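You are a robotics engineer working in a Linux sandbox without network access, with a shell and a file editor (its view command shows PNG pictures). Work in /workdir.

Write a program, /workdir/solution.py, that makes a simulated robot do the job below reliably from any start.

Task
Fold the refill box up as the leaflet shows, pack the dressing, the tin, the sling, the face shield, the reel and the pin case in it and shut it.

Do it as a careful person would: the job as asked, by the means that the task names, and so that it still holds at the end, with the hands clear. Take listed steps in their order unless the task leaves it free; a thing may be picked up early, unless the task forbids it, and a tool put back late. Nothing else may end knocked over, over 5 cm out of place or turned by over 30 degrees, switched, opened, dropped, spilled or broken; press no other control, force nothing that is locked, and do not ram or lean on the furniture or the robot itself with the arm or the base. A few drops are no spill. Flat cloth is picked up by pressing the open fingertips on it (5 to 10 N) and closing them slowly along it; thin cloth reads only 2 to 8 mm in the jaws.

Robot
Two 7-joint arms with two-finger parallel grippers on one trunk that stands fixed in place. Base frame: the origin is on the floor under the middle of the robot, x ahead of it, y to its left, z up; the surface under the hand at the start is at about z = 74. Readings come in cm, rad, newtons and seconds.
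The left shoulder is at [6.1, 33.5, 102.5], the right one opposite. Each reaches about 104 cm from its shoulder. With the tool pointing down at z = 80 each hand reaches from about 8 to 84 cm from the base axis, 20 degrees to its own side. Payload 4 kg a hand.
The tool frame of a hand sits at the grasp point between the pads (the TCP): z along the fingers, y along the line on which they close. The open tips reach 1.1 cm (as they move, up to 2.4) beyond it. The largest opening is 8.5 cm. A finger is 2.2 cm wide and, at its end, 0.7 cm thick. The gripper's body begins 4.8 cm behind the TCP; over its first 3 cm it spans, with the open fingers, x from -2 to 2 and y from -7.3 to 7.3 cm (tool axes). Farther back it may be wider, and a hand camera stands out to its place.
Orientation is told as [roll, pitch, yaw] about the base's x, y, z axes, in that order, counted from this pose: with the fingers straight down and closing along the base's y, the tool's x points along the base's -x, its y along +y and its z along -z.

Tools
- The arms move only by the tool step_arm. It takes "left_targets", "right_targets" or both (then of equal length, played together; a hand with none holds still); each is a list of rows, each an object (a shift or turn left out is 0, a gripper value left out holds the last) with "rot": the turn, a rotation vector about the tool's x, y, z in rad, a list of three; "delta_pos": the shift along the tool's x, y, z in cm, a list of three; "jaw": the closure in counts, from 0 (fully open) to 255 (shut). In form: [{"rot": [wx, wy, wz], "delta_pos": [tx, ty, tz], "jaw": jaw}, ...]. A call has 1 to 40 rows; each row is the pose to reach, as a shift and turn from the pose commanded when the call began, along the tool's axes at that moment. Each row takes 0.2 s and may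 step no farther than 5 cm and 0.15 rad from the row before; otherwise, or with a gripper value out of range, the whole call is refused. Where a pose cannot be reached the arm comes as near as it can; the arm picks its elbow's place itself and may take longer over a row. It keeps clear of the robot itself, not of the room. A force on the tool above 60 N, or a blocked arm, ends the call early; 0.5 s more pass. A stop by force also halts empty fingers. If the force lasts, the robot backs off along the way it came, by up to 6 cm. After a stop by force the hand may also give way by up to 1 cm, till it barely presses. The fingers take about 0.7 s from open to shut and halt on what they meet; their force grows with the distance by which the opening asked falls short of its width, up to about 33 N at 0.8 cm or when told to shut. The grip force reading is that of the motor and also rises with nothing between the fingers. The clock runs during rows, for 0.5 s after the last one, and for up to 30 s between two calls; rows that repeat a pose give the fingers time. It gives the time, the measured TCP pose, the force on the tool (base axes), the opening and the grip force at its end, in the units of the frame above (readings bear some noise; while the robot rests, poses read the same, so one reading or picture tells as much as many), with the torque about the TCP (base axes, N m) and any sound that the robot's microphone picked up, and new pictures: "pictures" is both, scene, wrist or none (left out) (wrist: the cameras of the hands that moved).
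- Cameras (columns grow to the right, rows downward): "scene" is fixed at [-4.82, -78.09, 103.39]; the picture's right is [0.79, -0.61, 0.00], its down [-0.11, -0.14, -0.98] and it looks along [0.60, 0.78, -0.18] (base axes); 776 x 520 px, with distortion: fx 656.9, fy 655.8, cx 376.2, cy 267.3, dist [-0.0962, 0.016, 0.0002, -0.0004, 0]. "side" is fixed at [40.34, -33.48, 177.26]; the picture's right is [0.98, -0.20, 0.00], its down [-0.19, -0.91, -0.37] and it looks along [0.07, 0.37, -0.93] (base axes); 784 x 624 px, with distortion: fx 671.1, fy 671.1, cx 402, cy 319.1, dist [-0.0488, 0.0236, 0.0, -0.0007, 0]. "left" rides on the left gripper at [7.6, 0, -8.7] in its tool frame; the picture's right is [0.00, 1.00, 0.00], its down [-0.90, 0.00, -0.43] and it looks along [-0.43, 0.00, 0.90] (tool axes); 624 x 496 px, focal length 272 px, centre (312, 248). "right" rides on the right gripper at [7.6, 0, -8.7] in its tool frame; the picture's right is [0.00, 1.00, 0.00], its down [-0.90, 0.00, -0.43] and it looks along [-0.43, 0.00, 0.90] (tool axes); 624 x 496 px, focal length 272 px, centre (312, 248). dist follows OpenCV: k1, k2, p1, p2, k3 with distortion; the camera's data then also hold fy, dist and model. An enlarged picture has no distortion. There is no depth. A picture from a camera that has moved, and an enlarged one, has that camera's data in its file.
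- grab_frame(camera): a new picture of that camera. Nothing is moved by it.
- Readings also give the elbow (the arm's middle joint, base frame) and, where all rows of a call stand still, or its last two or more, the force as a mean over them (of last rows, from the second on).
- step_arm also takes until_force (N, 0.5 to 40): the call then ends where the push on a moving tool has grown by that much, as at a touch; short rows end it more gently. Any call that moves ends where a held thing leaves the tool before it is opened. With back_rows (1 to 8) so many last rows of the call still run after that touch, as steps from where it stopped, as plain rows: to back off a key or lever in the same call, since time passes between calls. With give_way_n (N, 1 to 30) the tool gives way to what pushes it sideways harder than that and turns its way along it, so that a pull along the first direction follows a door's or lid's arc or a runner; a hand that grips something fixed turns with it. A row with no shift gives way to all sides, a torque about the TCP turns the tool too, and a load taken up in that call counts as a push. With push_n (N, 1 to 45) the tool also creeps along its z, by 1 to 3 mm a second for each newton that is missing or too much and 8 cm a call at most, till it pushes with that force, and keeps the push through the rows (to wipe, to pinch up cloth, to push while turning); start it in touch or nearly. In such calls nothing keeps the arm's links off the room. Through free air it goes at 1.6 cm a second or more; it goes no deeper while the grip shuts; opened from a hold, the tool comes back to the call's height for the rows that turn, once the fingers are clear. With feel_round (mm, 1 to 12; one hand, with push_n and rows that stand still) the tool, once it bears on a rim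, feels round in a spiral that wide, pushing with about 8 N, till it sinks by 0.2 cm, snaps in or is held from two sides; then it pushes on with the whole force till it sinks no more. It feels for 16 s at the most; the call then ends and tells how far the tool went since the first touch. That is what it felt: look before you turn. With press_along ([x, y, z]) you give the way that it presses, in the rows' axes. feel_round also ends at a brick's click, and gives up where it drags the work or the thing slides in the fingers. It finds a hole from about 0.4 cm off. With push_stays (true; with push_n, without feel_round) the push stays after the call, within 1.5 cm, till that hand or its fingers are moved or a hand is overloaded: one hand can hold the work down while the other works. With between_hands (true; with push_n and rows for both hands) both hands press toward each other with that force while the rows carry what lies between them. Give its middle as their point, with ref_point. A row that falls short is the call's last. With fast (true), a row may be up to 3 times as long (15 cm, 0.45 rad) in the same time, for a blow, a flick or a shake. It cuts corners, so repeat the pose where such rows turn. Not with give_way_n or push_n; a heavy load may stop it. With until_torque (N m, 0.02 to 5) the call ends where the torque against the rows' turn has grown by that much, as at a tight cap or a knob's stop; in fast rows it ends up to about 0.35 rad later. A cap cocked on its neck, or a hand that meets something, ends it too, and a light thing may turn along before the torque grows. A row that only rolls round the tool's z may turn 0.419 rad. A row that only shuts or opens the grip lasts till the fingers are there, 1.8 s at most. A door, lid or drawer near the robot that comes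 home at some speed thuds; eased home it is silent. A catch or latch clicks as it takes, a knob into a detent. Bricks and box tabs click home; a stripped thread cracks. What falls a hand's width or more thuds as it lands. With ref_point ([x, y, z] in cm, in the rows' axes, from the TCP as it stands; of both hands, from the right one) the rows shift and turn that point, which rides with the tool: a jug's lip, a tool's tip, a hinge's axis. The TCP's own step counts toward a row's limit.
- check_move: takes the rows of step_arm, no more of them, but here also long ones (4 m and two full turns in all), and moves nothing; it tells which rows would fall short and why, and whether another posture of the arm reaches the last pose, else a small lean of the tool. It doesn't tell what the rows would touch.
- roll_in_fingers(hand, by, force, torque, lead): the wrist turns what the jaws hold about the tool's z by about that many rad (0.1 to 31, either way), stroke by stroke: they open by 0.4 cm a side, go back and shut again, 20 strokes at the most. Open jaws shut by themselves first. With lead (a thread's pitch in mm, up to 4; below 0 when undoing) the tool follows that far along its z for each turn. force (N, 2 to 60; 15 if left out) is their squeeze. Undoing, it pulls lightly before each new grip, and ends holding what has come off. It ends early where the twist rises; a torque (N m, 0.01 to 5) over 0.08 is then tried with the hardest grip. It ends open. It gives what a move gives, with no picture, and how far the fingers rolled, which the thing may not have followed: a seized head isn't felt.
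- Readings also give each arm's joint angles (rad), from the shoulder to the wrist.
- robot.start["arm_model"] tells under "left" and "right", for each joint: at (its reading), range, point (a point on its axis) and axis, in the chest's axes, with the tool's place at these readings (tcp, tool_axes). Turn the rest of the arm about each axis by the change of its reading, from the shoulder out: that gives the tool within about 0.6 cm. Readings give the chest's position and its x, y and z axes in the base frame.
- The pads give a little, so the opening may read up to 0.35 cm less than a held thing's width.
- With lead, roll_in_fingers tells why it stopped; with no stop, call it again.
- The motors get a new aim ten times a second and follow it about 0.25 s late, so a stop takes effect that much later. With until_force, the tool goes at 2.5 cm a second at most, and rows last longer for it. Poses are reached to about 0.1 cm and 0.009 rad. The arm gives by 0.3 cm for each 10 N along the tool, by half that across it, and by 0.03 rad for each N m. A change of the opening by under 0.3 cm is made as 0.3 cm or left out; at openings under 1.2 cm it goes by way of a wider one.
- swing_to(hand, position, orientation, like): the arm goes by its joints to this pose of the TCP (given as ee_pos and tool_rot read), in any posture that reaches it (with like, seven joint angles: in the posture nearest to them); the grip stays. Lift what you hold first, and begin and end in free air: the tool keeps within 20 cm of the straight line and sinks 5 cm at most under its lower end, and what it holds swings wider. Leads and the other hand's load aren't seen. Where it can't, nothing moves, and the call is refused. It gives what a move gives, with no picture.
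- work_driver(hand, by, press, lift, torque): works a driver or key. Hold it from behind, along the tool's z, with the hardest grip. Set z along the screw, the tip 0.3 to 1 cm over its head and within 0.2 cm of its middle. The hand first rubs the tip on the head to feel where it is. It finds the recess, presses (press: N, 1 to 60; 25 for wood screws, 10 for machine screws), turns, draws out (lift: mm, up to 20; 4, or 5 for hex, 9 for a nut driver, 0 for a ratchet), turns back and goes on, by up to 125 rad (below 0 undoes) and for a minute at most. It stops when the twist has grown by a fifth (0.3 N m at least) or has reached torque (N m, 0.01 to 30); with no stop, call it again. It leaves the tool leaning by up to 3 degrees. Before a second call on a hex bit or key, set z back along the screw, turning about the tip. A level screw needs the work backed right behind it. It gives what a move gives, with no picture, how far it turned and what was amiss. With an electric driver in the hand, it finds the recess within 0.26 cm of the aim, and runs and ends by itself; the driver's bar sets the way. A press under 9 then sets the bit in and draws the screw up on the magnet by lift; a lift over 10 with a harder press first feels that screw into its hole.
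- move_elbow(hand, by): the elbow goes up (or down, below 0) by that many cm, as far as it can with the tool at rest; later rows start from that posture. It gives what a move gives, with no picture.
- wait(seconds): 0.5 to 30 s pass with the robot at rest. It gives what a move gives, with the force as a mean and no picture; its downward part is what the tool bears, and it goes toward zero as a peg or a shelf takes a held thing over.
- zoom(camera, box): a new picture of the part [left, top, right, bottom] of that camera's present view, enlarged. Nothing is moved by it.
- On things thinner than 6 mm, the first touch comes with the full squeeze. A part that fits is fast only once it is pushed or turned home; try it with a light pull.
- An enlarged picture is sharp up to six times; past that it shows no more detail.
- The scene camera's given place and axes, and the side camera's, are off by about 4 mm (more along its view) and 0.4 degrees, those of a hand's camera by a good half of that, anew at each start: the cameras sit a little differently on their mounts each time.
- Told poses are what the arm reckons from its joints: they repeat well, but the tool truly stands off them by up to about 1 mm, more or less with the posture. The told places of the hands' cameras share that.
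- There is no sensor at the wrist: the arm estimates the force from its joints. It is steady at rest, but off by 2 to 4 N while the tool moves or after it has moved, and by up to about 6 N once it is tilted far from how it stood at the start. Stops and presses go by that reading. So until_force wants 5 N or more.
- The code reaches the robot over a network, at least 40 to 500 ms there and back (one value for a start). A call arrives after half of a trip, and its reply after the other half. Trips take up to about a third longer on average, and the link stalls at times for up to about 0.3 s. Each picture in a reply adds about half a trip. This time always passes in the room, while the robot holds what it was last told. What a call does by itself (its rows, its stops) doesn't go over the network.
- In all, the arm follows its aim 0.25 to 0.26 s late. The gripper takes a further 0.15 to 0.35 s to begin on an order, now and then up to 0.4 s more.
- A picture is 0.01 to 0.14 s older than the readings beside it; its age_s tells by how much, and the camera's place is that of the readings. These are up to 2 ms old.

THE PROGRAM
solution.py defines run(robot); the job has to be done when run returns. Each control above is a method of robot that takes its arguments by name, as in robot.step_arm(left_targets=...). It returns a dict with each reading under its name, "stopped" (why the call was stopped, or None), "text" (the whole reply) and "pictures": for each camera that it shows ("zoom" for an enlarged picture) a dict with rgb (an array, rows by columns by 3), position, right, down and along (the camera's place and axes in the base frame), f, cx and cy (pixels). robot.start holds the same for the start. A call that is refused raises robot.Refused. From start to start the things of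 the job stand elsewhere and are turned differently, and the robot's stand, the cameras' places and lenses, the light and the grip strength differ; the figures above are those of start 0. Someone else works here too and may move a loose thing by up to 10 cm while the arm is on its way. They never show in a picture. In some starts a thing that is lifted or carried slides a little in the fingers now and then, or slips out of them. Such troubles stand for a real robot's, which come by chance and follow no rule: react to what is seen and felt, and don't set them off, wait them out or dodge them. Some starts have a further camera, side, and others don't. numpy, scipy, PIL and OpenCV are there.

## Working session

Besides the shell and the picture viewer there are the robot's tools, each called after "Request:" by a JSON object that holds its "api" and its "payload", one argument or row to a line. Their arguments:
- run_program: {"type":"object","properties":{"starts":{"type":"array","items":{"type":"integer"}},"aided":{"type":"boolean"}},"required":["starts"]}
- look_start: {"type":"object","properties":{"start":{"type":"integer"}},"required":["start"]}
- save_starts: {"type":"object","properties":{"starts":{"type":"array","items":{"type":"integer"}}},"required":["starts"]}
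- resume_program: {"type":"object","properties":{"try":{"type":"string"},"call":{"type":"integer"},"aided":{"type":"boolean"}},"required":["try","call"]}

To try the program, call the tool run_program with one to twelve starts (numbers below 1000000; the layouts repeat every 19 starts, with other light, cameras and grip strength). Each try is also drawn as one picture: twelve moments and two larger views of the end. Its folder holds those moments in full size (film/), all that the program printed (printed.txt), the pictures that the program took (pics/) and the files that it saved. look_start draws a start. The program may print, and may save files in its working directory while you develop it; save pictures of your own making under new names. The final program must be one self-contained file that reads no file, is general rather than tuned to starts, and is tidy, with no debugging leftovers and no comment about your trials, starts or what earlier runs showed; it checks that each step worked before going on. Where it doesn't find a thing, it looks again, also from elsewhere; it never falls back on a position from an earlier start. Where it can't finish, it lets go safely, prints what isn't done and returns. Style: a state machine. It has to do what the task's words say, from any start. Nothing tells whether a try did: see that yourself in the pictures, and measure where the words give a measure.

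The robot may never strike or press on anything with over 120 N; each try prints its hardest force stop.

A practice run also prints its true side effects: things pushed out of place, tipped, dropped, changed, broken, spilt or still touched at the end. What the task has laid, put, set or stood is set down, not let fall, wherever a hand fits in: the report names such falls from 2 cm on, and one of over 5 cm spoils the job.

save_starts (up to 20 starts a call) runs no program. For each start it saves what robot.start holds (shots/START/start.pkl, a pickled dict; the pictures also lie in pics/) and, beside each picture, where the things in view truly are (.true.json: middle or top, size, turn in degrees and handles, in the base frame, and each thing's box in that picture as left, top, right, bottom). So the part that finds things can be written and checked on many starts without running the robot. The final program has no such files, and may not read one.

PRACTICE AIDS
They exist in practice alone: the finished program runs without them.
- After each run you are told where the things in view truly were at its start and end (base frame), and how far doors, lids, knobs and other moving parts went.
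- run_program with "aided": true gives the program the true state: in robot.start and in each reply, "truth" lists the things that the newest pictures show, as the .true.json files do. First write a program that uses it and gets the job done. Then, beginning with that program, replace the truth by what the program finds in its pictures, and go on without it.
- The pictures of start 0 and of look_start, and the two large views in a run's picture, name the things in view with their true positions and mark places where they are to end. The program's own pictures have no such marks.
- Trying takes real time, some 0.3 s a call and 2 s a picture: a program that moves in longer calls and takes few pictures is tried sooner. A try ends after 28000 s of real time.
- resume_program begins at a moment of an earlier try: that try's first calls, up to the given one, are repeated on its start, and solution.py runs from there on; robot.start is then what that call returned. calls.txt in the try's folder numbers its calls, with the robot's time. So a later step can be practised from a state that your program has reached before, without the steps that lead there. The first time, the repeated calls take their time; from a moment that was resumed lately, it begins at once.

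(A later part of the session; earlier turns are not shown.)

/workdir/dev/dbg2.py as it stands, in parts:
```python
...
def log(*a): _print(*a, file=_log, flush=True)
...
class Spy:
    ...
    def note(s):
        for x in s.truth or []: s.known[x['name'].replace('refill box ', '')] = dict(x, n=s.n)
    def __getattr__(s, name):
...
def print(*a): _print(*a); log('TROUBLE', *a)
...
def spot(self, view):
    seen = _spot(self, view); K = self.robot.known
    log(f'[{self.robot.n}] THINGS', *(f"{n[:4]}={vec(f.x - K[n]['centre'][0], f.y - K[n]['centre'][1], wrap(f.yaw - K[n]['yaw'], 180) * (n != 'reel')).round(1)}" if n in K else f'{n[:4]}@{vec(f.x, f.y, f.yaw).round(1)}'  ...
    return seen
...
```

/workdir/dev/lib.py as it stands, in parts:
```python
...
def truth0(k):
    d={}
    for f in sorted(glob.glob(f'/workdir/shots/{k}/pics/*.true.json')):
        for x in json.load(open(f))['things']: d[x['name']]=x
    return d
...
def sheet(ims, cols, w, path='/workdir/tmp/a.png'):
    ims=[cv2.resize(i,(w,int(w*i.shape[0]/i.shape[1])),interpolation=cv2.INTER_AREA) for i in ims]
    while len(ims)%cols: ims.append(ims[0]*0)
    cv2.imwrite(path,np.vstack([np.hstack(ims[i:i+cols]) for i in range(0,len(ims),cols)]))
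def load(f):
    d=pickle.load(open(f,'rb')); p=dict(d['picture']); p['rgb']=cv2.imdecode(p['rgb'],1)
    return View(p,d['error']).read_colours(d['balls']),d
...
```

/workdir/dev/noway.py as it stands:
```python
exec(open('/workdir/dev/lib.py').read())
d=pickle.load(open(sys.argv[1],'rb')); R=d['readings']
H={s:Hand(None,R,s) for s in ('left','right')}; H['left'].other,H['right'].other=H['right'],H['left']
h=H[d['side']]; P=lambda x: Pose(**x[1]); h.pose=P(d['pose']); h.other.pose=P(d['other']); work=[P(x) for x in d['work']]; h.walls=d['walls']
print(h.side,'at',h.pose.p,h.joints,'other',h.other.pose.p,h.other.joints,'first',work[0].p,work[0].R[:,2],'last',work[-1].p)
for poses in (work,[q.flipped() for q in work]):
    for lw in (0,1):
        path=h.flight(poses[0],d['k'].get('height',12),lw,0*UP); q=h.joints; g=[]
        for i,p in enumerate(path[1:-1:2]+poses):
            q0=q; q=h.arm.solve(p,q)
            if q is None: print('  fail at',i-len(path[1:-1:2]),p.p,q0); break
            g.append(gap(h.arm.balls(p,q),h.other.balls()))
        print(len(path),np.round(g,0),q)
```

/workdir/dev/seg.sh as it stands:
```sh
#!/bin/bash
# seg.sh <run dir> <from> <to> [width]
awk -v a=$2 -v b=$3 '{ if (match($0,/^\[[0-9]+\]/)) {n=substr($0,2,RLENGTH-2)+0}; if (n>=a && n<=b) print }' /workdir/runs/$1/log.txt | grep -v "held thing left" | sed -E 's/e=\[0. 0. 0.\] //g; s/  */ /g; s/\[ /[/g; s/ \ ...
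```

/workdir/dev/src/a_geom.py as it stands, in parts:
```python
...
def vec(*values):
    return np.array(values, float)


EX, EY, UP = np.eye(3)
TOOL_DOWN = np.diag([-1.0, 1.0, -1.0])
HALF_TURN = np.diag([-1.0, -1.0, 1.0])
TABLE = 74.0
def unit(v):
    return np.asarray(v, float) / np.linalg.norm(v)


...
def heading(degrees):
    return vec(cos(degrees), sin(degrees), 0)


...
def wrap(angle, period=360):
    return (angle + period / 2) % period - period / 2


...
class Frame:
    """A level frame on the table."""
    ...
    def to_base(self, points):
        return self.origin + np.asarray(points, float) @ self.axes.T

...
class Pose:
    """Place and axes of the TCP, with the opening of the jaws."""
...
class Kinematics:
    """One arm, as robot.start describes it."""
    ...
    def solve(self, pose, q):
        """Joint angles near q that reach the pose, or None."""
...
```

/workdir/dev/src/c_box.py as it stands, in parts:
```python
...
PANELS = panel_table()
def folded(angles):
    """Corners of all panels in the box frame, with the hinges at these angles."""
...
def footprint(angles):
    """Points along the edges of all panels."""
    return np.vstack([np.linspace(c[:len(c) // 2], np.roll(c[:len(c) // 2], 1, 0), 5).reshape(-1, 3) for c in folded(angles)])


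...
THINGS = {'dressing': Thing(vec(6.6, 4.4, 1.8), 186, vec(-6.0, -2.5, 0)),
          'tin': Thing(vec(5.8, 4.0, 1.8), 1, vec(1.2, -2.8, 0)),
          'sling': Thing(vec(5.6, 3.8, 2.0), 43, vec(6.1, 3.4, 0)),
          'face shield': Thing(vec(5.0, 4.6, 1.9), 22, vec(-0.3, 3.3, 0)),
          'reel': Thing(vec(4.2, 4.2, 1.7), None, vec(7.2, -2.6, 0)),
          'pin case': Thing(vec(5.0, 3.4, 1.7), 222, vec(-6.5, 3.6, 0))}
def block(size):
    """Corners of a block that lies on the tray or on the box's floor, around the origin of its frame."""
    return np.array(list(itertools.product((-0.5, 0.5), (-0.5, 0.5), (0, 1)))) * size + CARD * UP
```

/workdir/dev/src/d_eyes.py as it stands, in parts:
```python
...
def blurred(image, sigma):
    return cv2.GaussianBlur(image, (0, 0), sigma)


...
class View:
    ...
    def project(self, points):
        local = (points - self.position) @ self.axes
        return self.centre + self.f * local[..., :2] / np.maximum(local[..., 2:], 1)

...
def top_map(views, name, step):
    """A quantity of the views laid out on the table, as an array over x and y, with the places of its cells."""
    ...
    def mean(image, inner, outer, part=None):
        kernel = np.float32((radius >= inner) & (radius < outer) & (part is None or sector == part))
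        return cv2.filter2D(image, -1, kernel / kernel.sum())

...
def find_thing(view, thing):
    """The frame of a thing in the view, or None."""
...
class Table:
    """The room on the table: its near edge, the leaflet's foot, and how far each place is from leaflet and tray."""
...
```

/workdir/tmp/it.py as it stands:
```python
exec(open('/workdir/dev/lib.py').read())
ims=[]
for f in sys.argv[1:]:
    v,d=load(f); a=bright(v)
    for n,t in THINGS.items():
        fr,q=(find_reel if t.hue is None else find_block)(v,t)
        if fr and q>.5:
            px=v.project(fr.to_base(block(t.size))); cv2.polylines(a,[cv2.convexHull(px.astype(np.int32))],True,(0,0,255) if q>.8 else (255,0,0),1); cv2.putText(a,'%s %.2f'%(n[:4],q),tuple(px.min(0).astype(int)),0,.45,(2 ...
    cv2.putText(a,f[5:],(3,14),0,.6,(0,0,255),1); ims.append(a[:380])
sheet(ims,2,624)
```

View /workdir/tmp/a.png

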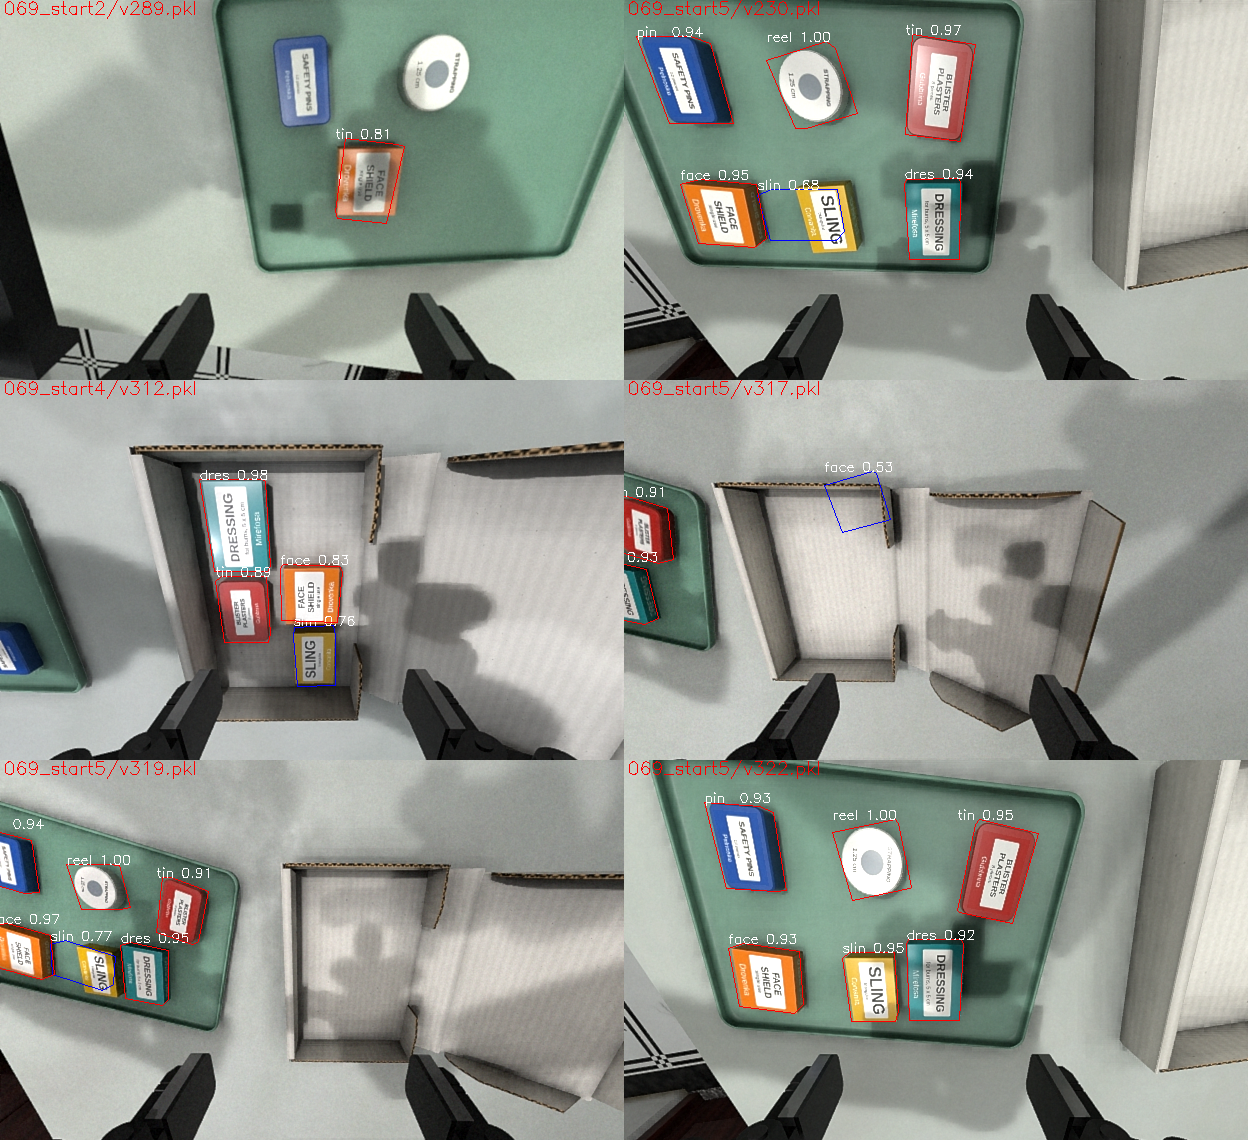

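```bash
cd /workdir && cat > tmp/cast.py <<'P'
exec(open('/workdir/dev/lib.py').read())
for d in sorted(glob.glob('runs/069_*'))+['runs/066_start0','runs/066_start10']:
    out=collections.defaultdict(list)
    for f in sorted(glob.glob(d+'/v*.pkl')):
        v,dd=load(f); lv=np.log(blurred(v.rgb.astype(np.float32),1.2)+1)
        out[dd['side']].append([(lv[...,0]-lv[...,1]-v.red).mean(),(lv[...,2]-lv[...,1]-v.blue).mean(),int(f[-7:-4])])
    for s,r in out.items():
        r=np.array(r); m=np.median(r,0); bad=r[np.abs(r[:,0]-m[0])>.02]
        print(d,s,len(r),m[:2].round(3),'sd',np.abs(r-m)[:,:2].__array__().mean(0).round(3),[tuple(np.round(b,2)) for b in bad.tolist()])
P
python3 tmp/cast.py 2>&1 | sed 's/np.float64//g'; python3 dev/noway.py runs/069_start6/noway065.pkl; dev/seg.sh 069_start6 0 70 150 | grep -E "STATE|LOOK|TROUB"
```

```text
runs/069_start2 left 26 [-0.03 -0.07] sd [0. 0.] []
runs/069_start2 right 46 [-0.04 -0.07] sd [0.01 0.01] [((-0.08), (-0.08), (257.0)), ((-0.28), (-0.16), (271.0)), ((-0.28), (-0.16), (289.0)), ((-0.08), (-0.07), (293.0))]
runs/069_start3 left 26 [-0.07 -0.02] sd [0. 0.] []
runs/069_start3 right 43 [-0.07  0.01] sd [0. 0.] [((-0.11), (-0.0), (282.0)), ((-0.11), (0.0), (313.0))]
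runs/069_start4 left 28 [-0.04 -0.01] sd [0. 0.] []
runs/069_start4 right 45 [-0.03 -0.01] sd [0. 0.] [((-0.07), (-0.03), (314.0))]
runs/069_start5 left 37 [-0.01 -0.03] sd [0. 0.] []
runs/069_start5 right 26 [-0.03 -0.04] sd [0. 0.] []
runs/069_start6 left 31 [-0.03  0.02] sd [0. 0.] []
runs/069_start6 right 3 [-0.11  0.04] sd [0. 0.] []
runs/069_start7 left 24 [ 0.01 -0.06] sd [0. 0.] []
runs/069_start7 right 48 [-0.01 -0.07] sd [0. 0.] [((-0.05), (-0.09), (300.0)), ((-0.05), (-0.09), (306.0)), ((-0.05), (-0.09), (320.0))]
runs/066_start0 left 27 [-0.1   0.04] sd [0. 0.] []
runs/066_start0 right 51 [-0.09  0.04] sd [0.01 0.  ] [((-0.13), (0.02), (286.0)), ((-0.3), (-0.05), (354.0))]
runs/066_start10 left 34 [-0.01 -0.03] sd [0. 0.] []
runs/066_start10 right 22 [ 0.07 -0.11] sd [0. 0.] []
right at [44.01  6.05 96.99] [ 0.53  0.67 -0.51  1.23  0.32  1.32 -1.02] other [61.78 37.59 76.57] [-0.59  1.26 -0.79  1.    0.31  1.33  2.  ] first [45.75 22.21 87.4 ] [-0.    0.07 -1.  ] last [45.62 30.96 76.8 ]
  fail at 2 [45.62 30.96 76.8 ] [ 0.77  1.16 -0.44  0.88  0.4   1.11 -1.11]
6 [23. 16. 13. 11.] None
  fail at -14 [44.68 12.29 93.29] [ 0.85  0.74  0.    1.12 -0.02  1.26 -2.97]
46 [27. 26. 25. 25. 25. 25. 26. 25.] None
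  fail at -3 [45.35 18.53 89.58] [ 0.9   0.87  0.03  0.97 -0.06  1.27 -2.99]
24 [26. 24. 23. 22. 21. 21. 21. 19.] None
  fail at 2 [45.62 30.96 76.8 ] [ 0.63  1.31 -1.    0.87  0.97  1.28  1.82]
24 [27. 26. 24. 22. 21. 20. 18. 16. 14. 13. 13. 13. 14.] None
[0] STATE survey box=59.9,40.0,1
[6] LOOK [59.98 39.73 1.38] err [0.08 -0.27 0.38] 0.98 1545
[6] STATE place box=59.9,40.0,1
[10] LOOK [59.93 40.03 1.25] err [0.03 0.03 0.25] 0.99 1841
[18] LOOK [58.05 31.92 0.] err [-0.05 0.02 0.] 0.99 1860
[18] STATE crease_ears box=58.1,31.9,0
[21] LOOK [58.05 31.77 -0.19] err [-0.05 -0.13 -0.19] 0.99 1158
[26] LOOK [58.05 31.95 -0.31] err [-0.05 -0.15 -0.31] 0.99 743
[34] LOOK [58.1 32.2 0.44] err [-0.1 -0. -0.56] 0.99 742 far front ear=89(88)
[36] LOOK [58.17 32.05 0.44] err [-0.03 -0.15 -0.56] 1.00 859
[45] LOOK [58.17 32.02 0.25] err [-0.03 -0.18 0.25] 1.00 878 far back ear=86(88)
[47] LOOK [58.27 32.07 0.5] err [0.07 -0.13 0.5] 1.00 995
[56] LOOK [58.27 32.02 1.19] err [-0.02 -0.18 0.19] 1.00 986 near back ear=84(88)
[62] LOOK [58.5 32.15 0.88] err [-0. -0.25 -0.12] 0.99 1338
TROUBLE crease_ears: no free way for the right hand
[65] STATE recover box=58.5,32.4,1
```

```bash
cd /workdir && cat > tmp/tab.py <<'P'
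exec(open('/workdir/dev/lib.py').read())
ims=[]
for d in sys.argv[1:]:
    fs=[f for f in sorted(glob.glob(d+'/v*.pkl'))]; V=[]
    for f in fs:
        v,dd=load(f)
        if 'survey' not in dd['by']: break
        V.append(v); K=dd['known']
    b=K['refill box']; box=Frame(*b['centre'][:2],b['yaw']); A=dict.fromkeys(PANELS,0)
    T=Table(V,[box.to_base(c) for c in folded(A)])
    outline=np.vstack([footprint(A),vec(0,-19.5,0)]); g=T.spot(outline,max(47,T.edge+19),16)
    print(d,'edge',T.edge,'leaflet',T.leaflet,'goal',g.x,g.y,g.yaw,'tray',T.tray)
    m=np.clip((top_map(V,'light',.5)[0]+1.2)*170,0,255).astype('u1'); m=cv2.cvtColor(m,cv2.COLOR_GRAY2BGR); m[T.distances==0]//=np.array([2,1,2],'u1')
    m=cv2.resize(m,None,fx=2,fy=2)
    for p in g.to_base(outline): cv2.circle(m,(int((p[1]+50)*4),int((p[0]-5)*4)),1,(0,0,255))
    m[int((T.edge-5)*4)]=(255,0,0); m=m[::-1,::-1].copy(); cv2.putText(m,d[5:],(3,14),0,.6,(0,0,255),1); ims.append(m)
sheet(ims,3,420)
P
ls runs | grep -E "^06[0-9]" | tr '\n' ' '; python3 tmp/tab.py runs/069_start[2-7] runs/066_start0 runs/066_start10 $(ls -d runs/*_start18 | tail -1)
```

```text
060_start1 061_start1 062_start1 063_start1 064_start1 065_start0 065_start10 066_start0 066_start10 067_start10 068_start10 069_start2 069_start3 069_start4 069_start5 069_start6 069_start7 runs/069_start2 edge 20.0 leaflet 75.5 goal 47.0 19 0 tray [ 52.35 -13.05  74.3 ]
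runs/069_start3 edge 21.0 leaflet 73.5 goal 47.0 16 0 tray [ 48.71 -20.98  74.3 ]
runs/069_start4 edge 25.5 leaflet 80.0 goal 47.0 16 0 tray [ 48.4  -20.81  74.3 ]
runs/069_start5 edge 26.0 leaflet 81.5 goal 47.0 25 0 tray [ 44.18 -11.    74.3 ]
runs/069_start6 edge 37.0 leaflet 90.0 goal 57.0 31 0 tray [52.33 -5.96 74.3 ]
runs/069_start7 edge 30.5 leaflet 86.0 goal 49.5 16 0 tray [ 49.34 -15.3   74.3 ]
runs/066_start0 edge 26.0 leaflet 79.0 goal 47.0 16 0 tray [ 49.53 -21.12  74.3 ]
runs/066_start10 edge 30.5 leaflet 85.0 goal 49.5 16 0 tray [ 61.29 -18.29  74.3 ]
runs/047_start18 edge 21.0 leaflet 73.5 goal 47.0 33 0 tray [55.48 -0.9  74.3 ]
```

View /workdir/tmp/a.png

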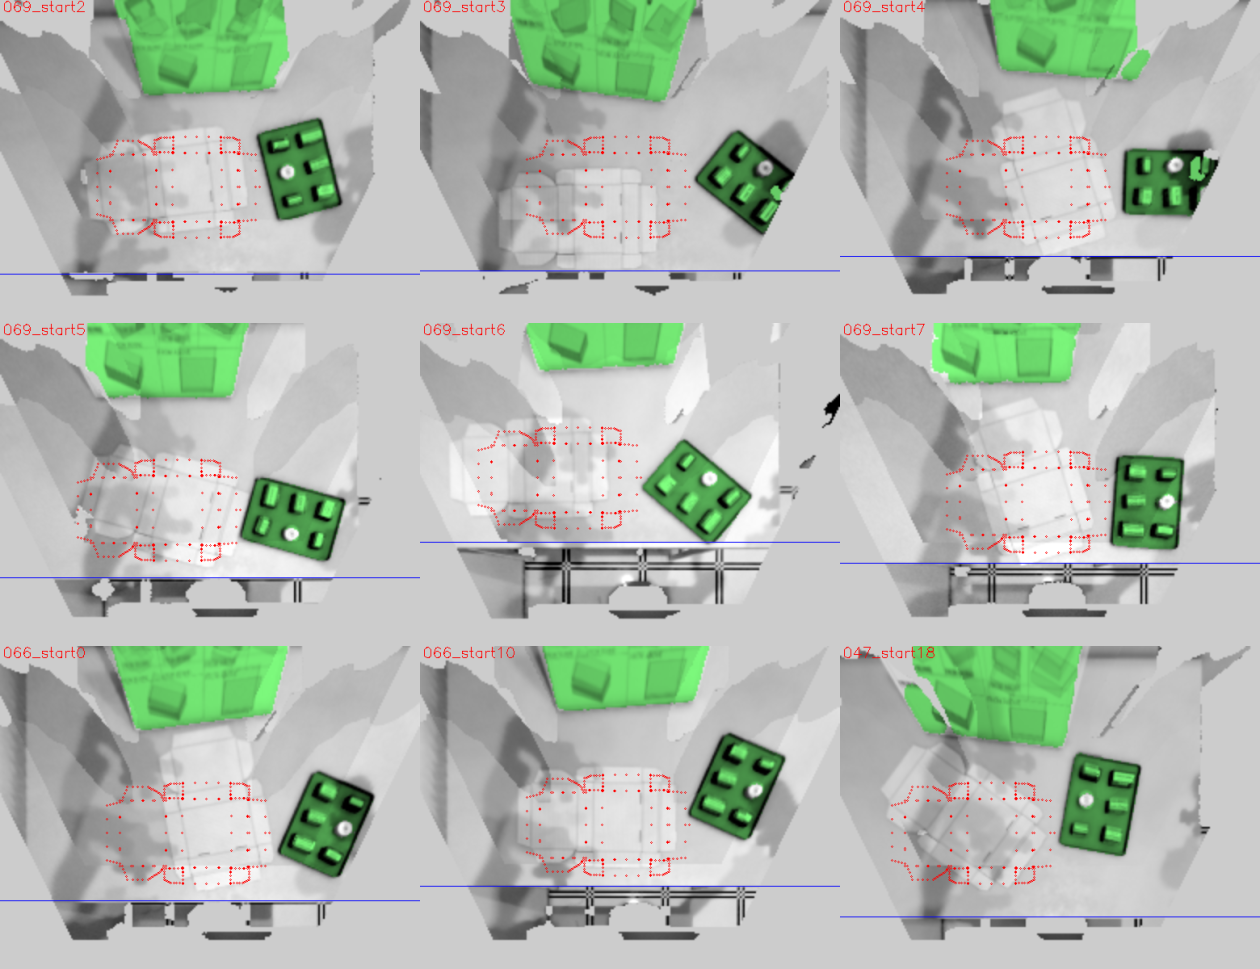

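```bash
cd /workdir && cat > tmp/reach.py <<'P'
exec(open('/workdir/dev/lib.py').read())
st=pickle.load(open('shots/6/start.pkl','rb')); K=Kinematics(st,'right'); print(K.shoulder,K.low,K.high)
for z in (76.5,80,86,92):
    q=np.array([0.53,0.67,-0.51,1.23,0.32,1.32,-1.02]); 
    for r in np.arange(60,80,.25):
        p=vec(*(K.shoulder+r*heading(55))[:2],z); q1=K.solve(Pose(p,TOOL_DOWN@HALF_TURN,8),q)
        if q1 is None: break
        q=q1
    print(z,r,q)
for k in range(19):
    T=truth0(k); t=T['refill tray']; c=Frame(*t['centre'][:2],t['yaw']).to_base(block(vec(20,28,1)))[::2,:2]; c=c[np.argsort(-c[:,1])][:2]
    print(k,T['refill box']['centre'][:2],c.round(0).tolist(),[ (n,T[n]['centre'][:2]) for n in T if 'leaf' in n or 'table' in n])
P
python3 tmp/reach.py
```

```text
[  5.98 -33.55 102.5 ] [-3.05 -2.2  -3.05  0.03 -3.05 -2.04 -3.05] [3.05 2.2  3.05 2.53 3.05 2.04 3.05]
76.5 74.0 [ 0.94  1.47 -0.4   0.1   0.4   1.58 -0.98]
80 73.5 [ 0.93  1.39 -0.41  0.18  0.4   1.58 -1.  ]
86 72.75 [ 0.94  1.34 -0.41  0.1   0.4   1.71 -0.98]
92 71.25 [ 0.93  1.24 -0.42  0.13  0.4   1.77 -0.99]Traceback (most recent call last):
  File "/workdir/tmp/reach.py", line 11, in <module>
    T=truth0(k); t=T['refill tray']; c=Frame(*t['centre'][:2],t['yaw']).to_base(block(vec(20,28,1)))[::2,:2]; c=c[np.argsort(-c[:,1])][:2]
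                   ~^^^^^^^^^^^^^^^
KeyError: 'refill tray'
```

```bash
cd /workdir && cat > tmp/reach.py <<'P'
exec(open('/workdir/dev/lib.py').read())
for k in range(19):
    T=truth0(k); n=[n for n in T if 'tray' in n][0]; t=T[n]; c=Frame(*t['centre'][:2],t['yaw']).to_base(block(vec(*t['size'])))[::2,:2]; c=c[np.argsort(-c[:,1])][:2]
    print(k,T['refill box']['centre'][:2],n,t['size'],c.round(0).tolist(),[ (n,T[n]['centre'][:2]) for n in T if 'leaf' in n or 'table' in n])
P
python3 tmp/reach.py; python3 -c "
exec(open('/workdir/dev/lib.py').read())
print(list(truth0(0)))
print(list(truth0(6)))"
```

```text
['refill box', 'dressing', 'refill box inside', 'tin', 'sling', 'face shield', 'reel', 'pin case', 'refill box back wall', 'refill box right side', 'refill box right back ear', 'refill box front wall', 'refill box lid', 'refill box left side', 'refill box left back ear', 'refill box wall top']
['refill box', 'dressing', 'refill box inside', 'tin', 'sling', 'face shield', 'reel', 'pin case', 'refill tray', 'refill box left front ear', 'refill box inner wall', 'refill box wall top', 'refill box front wall', 'refill box left side']Traceback (most recent call last):
  File "/workdir/tmp/reach.py", line 3, in <module>
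    T=truth0(k); n=[n for n in T if 'tray' in n][0]; t=T[n]; c=Frame(*t['centre'][:2],t['yaw']).to_base(block(vec(*t['size'])))[::2,:2]; c=c[np.argsort(-c[:,1])][:2]
                   ~~~~~~~~~~~~~~~~~~~~~~~~~~~~~^^^
IndexError: list index out of range
```

```bash
cd /workdir && cat > tmp/reach.py <<'P'
exec(open('/workdir/dev/lib.py').read())
for k in range(19):
    T=truth0(k); P={n:vec(*T[n]['centre'][:2]) for n in THINGS}; c=np.mean(list(P.values()),0); d=P['dressing']+P['tin']-P['face shield']-P['pin case']; yaw=np.degrees(np.arctan2(d[1],d[0]))-90
    c=Frame(*c,yaw).to_base(block(vec(20,28,1)))[::2,:2]; c=c[np.argsort(-c[:,1])][:2]
    print(k,T['refill box']['centre'][:2],c.round(0).tolist())
P
python3 tmp/reach.py
```

```text
0 [48.3, 12.1] [[40.0, -6.0], [66.0, -17.0]]
1 [38.1, 17.8] [[52.0, -10.0], [27.0, -23.0]]
2 [49.1, 21.9] [[63.0, 0.0], [36.0, -7.0]]
3 [36.8, 24.6] [[49.0, -5.0], [64.0, -18.0]]
4 [45.7, 12.1] [[38.0, -8.0], [58.0, -9.0]]
5 [46.8, 22.5] [[38.0, 5.0], [57.0, 0.0]]
6 [59.9, 40.0] [[54.0, 12.0], [69.0, -1.0]]
7 [49.8, 19.3] [[36.0, -4.0], [64.0, -6.0]]
8 [65.3, 18.0] [[73.0, -3.0], [48.0, -15.0]]
9 [38.7, 14.6] [[39.0, -7.0], [59.0, -10.0]]
10 [51.7, 18.5] [[52.0, -3.0], [78.0, -15.0]]
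11 [40.0, 17.2] [[59.0, -4.0], [39.0, -7.0]]
12 [55.8, 21.2] [[49.0, -4.0], [75.0, -14.0]]
13 [48.2, 28.1] [[51.0, -2.0], [63.0, -18.0]]
14 [38.9, 20.6] [[46.0, -1.0], [26.0, -2.0]]
15 [41.7, 33.5] [[56.0, 5.0], [30.0, -5.0]]
16 [38.5, 29.7] [[65.0, 8.0], [37.0, 5.0]]
17 [57.1, 13.4] [[46.0, -12.0], [66.0, -15.0]]
18 [48.2, 36.1] [[43.0, 12.0], [71.0, 7.0]]
```

```bash
cd /workdir && cat > tmp/hue.py <<'P'
exec(open('/workdir/dev/lib.py').read())
R=collections.defaultdict(list)
for f in sorted(glob.glob('runs/069_*/v[23]*.pkl'))+sorted(glob.glob('runs/066_start0/v[23]*.pkl')):
    v,d=load(f)
    if not ({'pick','search','put','check_contents'}&set(d['by'])) or 'look' in d['by']: continue
    if abs((np.log(v.rgb[...,0]+1.)-np.log(v.rgb[...,1]+1.)-v.red).mean())>.2: continue
    for n in ('tin','face shield','sling'):
        t=d['known'].get(n)
        if not t or t['n']<int(f[-7:-4]): continue
        F=Frame(*t['centre'][:2],t['yaw']); sz=THINGS[n].size
        for name,p,nrm in [('top',vec(s*(sz[0]/2-.25),0,sz[2]+.3),UP) for s in (1,-1)]+[('top',vec(0,s*(sz[1]/2-.3),sz[2]+.3),UP) for s in (1,-1)]+[('side',vec(0,s*sz[1]/2,1.4),s*EY) for s in (1,-1)]+[('side',vec(s*sz[0]/2,0,1.4),s*EX) for s in (1,-1)]:
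            P=F.to_base(p); w=unit(v.position-P)
            if w@(F.axes@nrm)>.35:
                px=v.project(P)
                if 5<px[0]<618 and 5<px[1]<285: i,j=int(px[1]+.5),int(px[0]+.5); R[n,name].append((v.light[i,j],wrap(v.hue[i,j]),v.saturation[i,j],*v.rgb[i,j]))
for k,r in sorted(R.items()):
    r=np.array(r); r=r[r[:,2]>.25]
    for a,b in ((-5,-2),(-2,-1.6),(-1.6,-1.2),(-1.2,-.8),(-.8,-.4),(-.4,1)):
        q=r[(r[:,0]>a)&(r[:,0]<=b)]
        if len(q): print(k,a,b,len(q),'hue',np.percentile(q[:,1],[10,50,90]).round(0),'sat',np.median(q[:,2]).round(2),np.median(q[:,3:],0))
P
python3 tmp/hue.py
```

```text
('face shield', 'side') -5 -2 1 hue [25. 25. 25.] sat 0.82 [26. 14.  4.]
('face shield', 'side') -2 -1.6 9 hue [19. 21. 30.] sat 0.76 [35. 19.  9.]
('face shield', 'side') -1.6 -1.2 7 hue [21. 28. 30.] sat 0.57 [43. 29. 14.]
('face shield', 'side') -1.2 -0.8 20 hue [22. 32. 38.] sat 0.46 [56.  48.  33.5]
('face shield', 'side') -0.8 -0.4 1 hue [29. 29. 29.] sat 0.58 [64. 47. 27.]
('face shield', 'top') -1.6 -1.2 3 hue [23. 25. 26.] sat 0.82 [76. 43.  9.]
('face shield', 'top') -1.2 -0.8 18 hue [23. 25. 25.] sat 0.8 [97.  50.5 14. ]
('face shield', 'top') -0.8 -0.4 84 hue [21. 23. 25.] sat 0.72 [121.  71.  34.]
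('face shield', 'top') -0.4 1 159 hue [18. 21. 24.] sat 0.48 [147.  94.  62.]
('sling', 'side') -5 -2 3 hue [33. 36. 36.] sat 0.83 [22. 15.  3.]
('sling', 'side') -2 -1.6 5 hue [36. 51. 53.] sat 0.76 [36. 32.  7.]
('sling', 'side') -1.6 -1.2 5 hue [41. 45. 48.] sat 0.76 [41. 39. 11.]
('sling', 'side') -1.2 -0.8 4 hue [53. 55. 57.] sat 0.4 [43.  46.  31.5]
('sling', 'side') -0.8 -0.4 5 hue [38. 39. 40.] sat 0.39 [89. 79. 53.]
('sling', 'top') -1.6 -1.2 1 hue [43. 43. 43.] sat 0.82 [57. 47. 10.]
('sling', 'top') -1.2 -0.8 21 hue [39. 42. 43.] sat 0.7 [83. 66. 16.]
('sling', 'top') -0.8 -0.4 83 hue [39. 41. 43.] sat 0.69 [102.  84.  26.]
('sling', 'top') -0.4 1 169 hue [37. 40. 42.] sat 0.51 [140. 119.  61.]
('tin', 'side') -5 -2 4 hue [3. 5. 9.] sat 0.59 [24.  12.5 10. ]
('tin', 'side') -2 -1.6 4 hue [ 2.  6. 11.] sat 0.56 [27.5 14.5 10. ]
('tin', 'side') -1.2 -0.8 3 hue [-136.    3.    3.] sat 0.5 [59. 36. 36.]
('tin', 'top') -2 -1.6 1 hue [3. 3. 3.] sat 0.73 [43. 12.  9.]
('tin', 'top') -1.6 -1.2 13 hue [1. 3. 3.] sat 0.74 [77. 21. 18.]
('tin', 'top') -1.2 -0.8 68 hue [-0.  1.  2.] sat 0.66 [92.5 34.5 31.5]
('tin', 'top') -0.8 -0.4 118 hue [-1.  1.  2.] sat 0.59 [109.   45.5  43.5]
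('tin', 'top') -0.4 1 62 hue [-5. -1. -0.] sat 0.4 [135.  82.  80.]
```

```bash
cd /workdir && cat > tmp/items2.py <<'P'
exec(open('/workdir/dev/lib.py').read())
import multiprocessing as mp
def one(f):
    v,d=load(f); out=[]
    if not ({'pick','search','put','check_contents'}&set(d['by'])) or 'look' in d['by']: return out
    for n,th in THINGS.items():
        t=d['known'].get(n)
        fr,q=(find_reel if th.hue is None else find_block)(v,th); found=find_thing(v,th) if q>.8 else None
        px=v.project(Frame(*t['centre'][:2],t['yaw']).to_base(block(th.size)))
        vis= px.min()>6 and px[:,0].max()<617 and px[:,1].max()<286 and t['n']>=int(f[-7:-4]) and np.linalg.norm(vec(*t['centre'][:2])-v.position[:2])<1.1*(v.position[2]-TABLE)
        e=vec(fr.x-t['centre'][0],fr.y-t['centre'][1],wrap(fr.yaw-t['yaw'],180)*(th.hue is not None)) if fr else vec(99,99,99)
        if n=='face shield': e[2]=wrap(e[2],90)
        out.append((f,n,vis,found is not None,q,e))
    return out
fs=[f for p in sys.argv[1:] for f in sorted(glob.glob(f'runs/{p}/v[2-9]*.pkl'))]; t0=time.time()
with mp.Pool(4) as P: R=[r for o in P.map(one,fs) for r in o]
res=collections.defaultdict(list)
for f,n,vis,found,q,e in R:
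    if (vis and not found) or (found and (np.abs(e[:2]).max()>.6 or abs(e[2])>6)): print(f[5:],n,vis,found,'%.2f'%q,e)
    if vis and found: res[n].append([q,*np.abs(e)])
for n,r in res.items(): print(n,len(r),np.median(r,0),np.min(r,0)[0].round(2),np.percentile(r,90,axis=0))
print(time.time()-t0)
P
nproc; python3 tmp/items2.py '069_*' 066_start0 2>&1 | tail -40
```

```text
2
069_start2/v227.pkl sling True False 0.64 [-2.94 -0.96 83.61]
069_start2/v269.pkl tin True False 0.74 [ 0.01 -0.22  2.33]
069_start2/v271.pkl reel True False 0.35 [-4.38 -3.74  0.  ]
069_start2/v271.pkl pin case True False 0.17 [ 1.03 -0.03 29.55]
069_start2/v289.pkl tin False True 0.81 [  0.01 -25.7  -85.18]
069_start2/v289.pkl face shield True False 0.47 [-0.69 -0.03  1.64]
069_start2/v289.pkl reel True False 0.05 [-29.33 -11.07   0.  ]
069_start2/v289.pkl pin case True False 0.17 [ 0.85 -0.08 22.49]
069_start2/v291.pkl tin True False 0.45 [ -0.55   3.92 -88.46]
069_start2/v305.pkl tin True False 0.79 [ 0.44 -0.71 79.78]
069_start2/v307.pkl dressing True False 0.57 [-0.05  1.35  0.17]
069_start2/v319.pkl tin True False 0.76 [-0.09  0.01  0.53]
069_start2/v335.pkl tin True False 0.78 [ -0.16  -0.69 -89.77]
069_start3/v266.pkl tin True False 0.77 [-0.02 -0.39  3.6 ]
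069_start3/v311.pkl tin True False 0.80 [-0.01  0.02  1.72]
069_start3/v330.pkl dressing True False 0.76 [ 0.18  0.09 -1.08]
069_start4/v252.pkl face shield True False 0.96 [ 0.15 -0.29  0.39]
069_start4/v284.pkl pin case True False 0.77 [ 0.31 -0.69  9.82]
069_start4/v326.pkl tin True False 0.79 [-0.02 -0.08  1.48]
069_start4/v344.pkl tin True False 0.77 [-0.05 -0.08 -1.18]
069_start4/v347.pkl dressing True False 0.74 [0.21 0.14 0.22]
069_start5/v230.pkl sling True False 0.68 [-0.74 -2.28 87.3 ]
069_start5/v248.pkl sling True False 0.67 [-0.96 -2.76 79.93]
069_start5/v268.pkl sling True False 0.65 [ -0.82  -2.04 -89.29]
069_start7/v292.pkl face shield True False 0.78 [ 0.27 -0.2   1.84]
069_start7/v296.pkl dressing True False 0.74 [-0.14  0.26 -1.37]
069_start7/v296.pkl tin True False 0.70 [-0.18  0.17 -4.15]
069_start7/v332.pkl face shield True False 0.76 [ 0.43 -0.32  3.9 ]
066_start0/v276.pkl tin True False 0.76 [  0.13  -0.7  -89.4 ]
066_start0/v338.pkl tin True False 0.77 [-0.05 -0.25 -4.79]
066_start0/v352.pkl sling True True 0.83 [0.87 0.32 3.18]
066_start0/v366.pkl tin True False 0.78 [-0.01 -0.13 -0.65]
066_start0/v366.pkl face shield True False 0.77 [ 0.31 -0.16  3.95]
tin 44 [0.93 0.09 0.07 0.52] 0.8 [0.96 0.18 0.21 1.58]
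sling 56 [0.94 0.08 0.08 0.63] 0.82 [0.97 0.18 0.21 1.7 ]
face shield 55 [0.95 0.08 0.07 0.6 ] 0.83 [0.97 0.15 0.36 1.42]
reel 58 [1.   0.04 0.06 0.  ] 0.9 [1.   0.09 0.14 0.  ]
pin case 55 [0.93 0.08 0.07 0.73] 0.88 [0.95 0.2  0.2  2.26]
dressing 44 [0.95 0.08 0.08 0.45] 0.81 [0.98 0.15 0.15 1.11]
65.38314318656921
```

```bash
cd /workdir && python3 tmp/it.py runs/069_start2/v269.pkl runs/069_start2/v335.pkl runs/069_start3/v330.pkl runs/069_start7/v296.pkl runs/066_start0/v352.pkl runs/066_start0/v366.pkl
```

```text
(no output)
```

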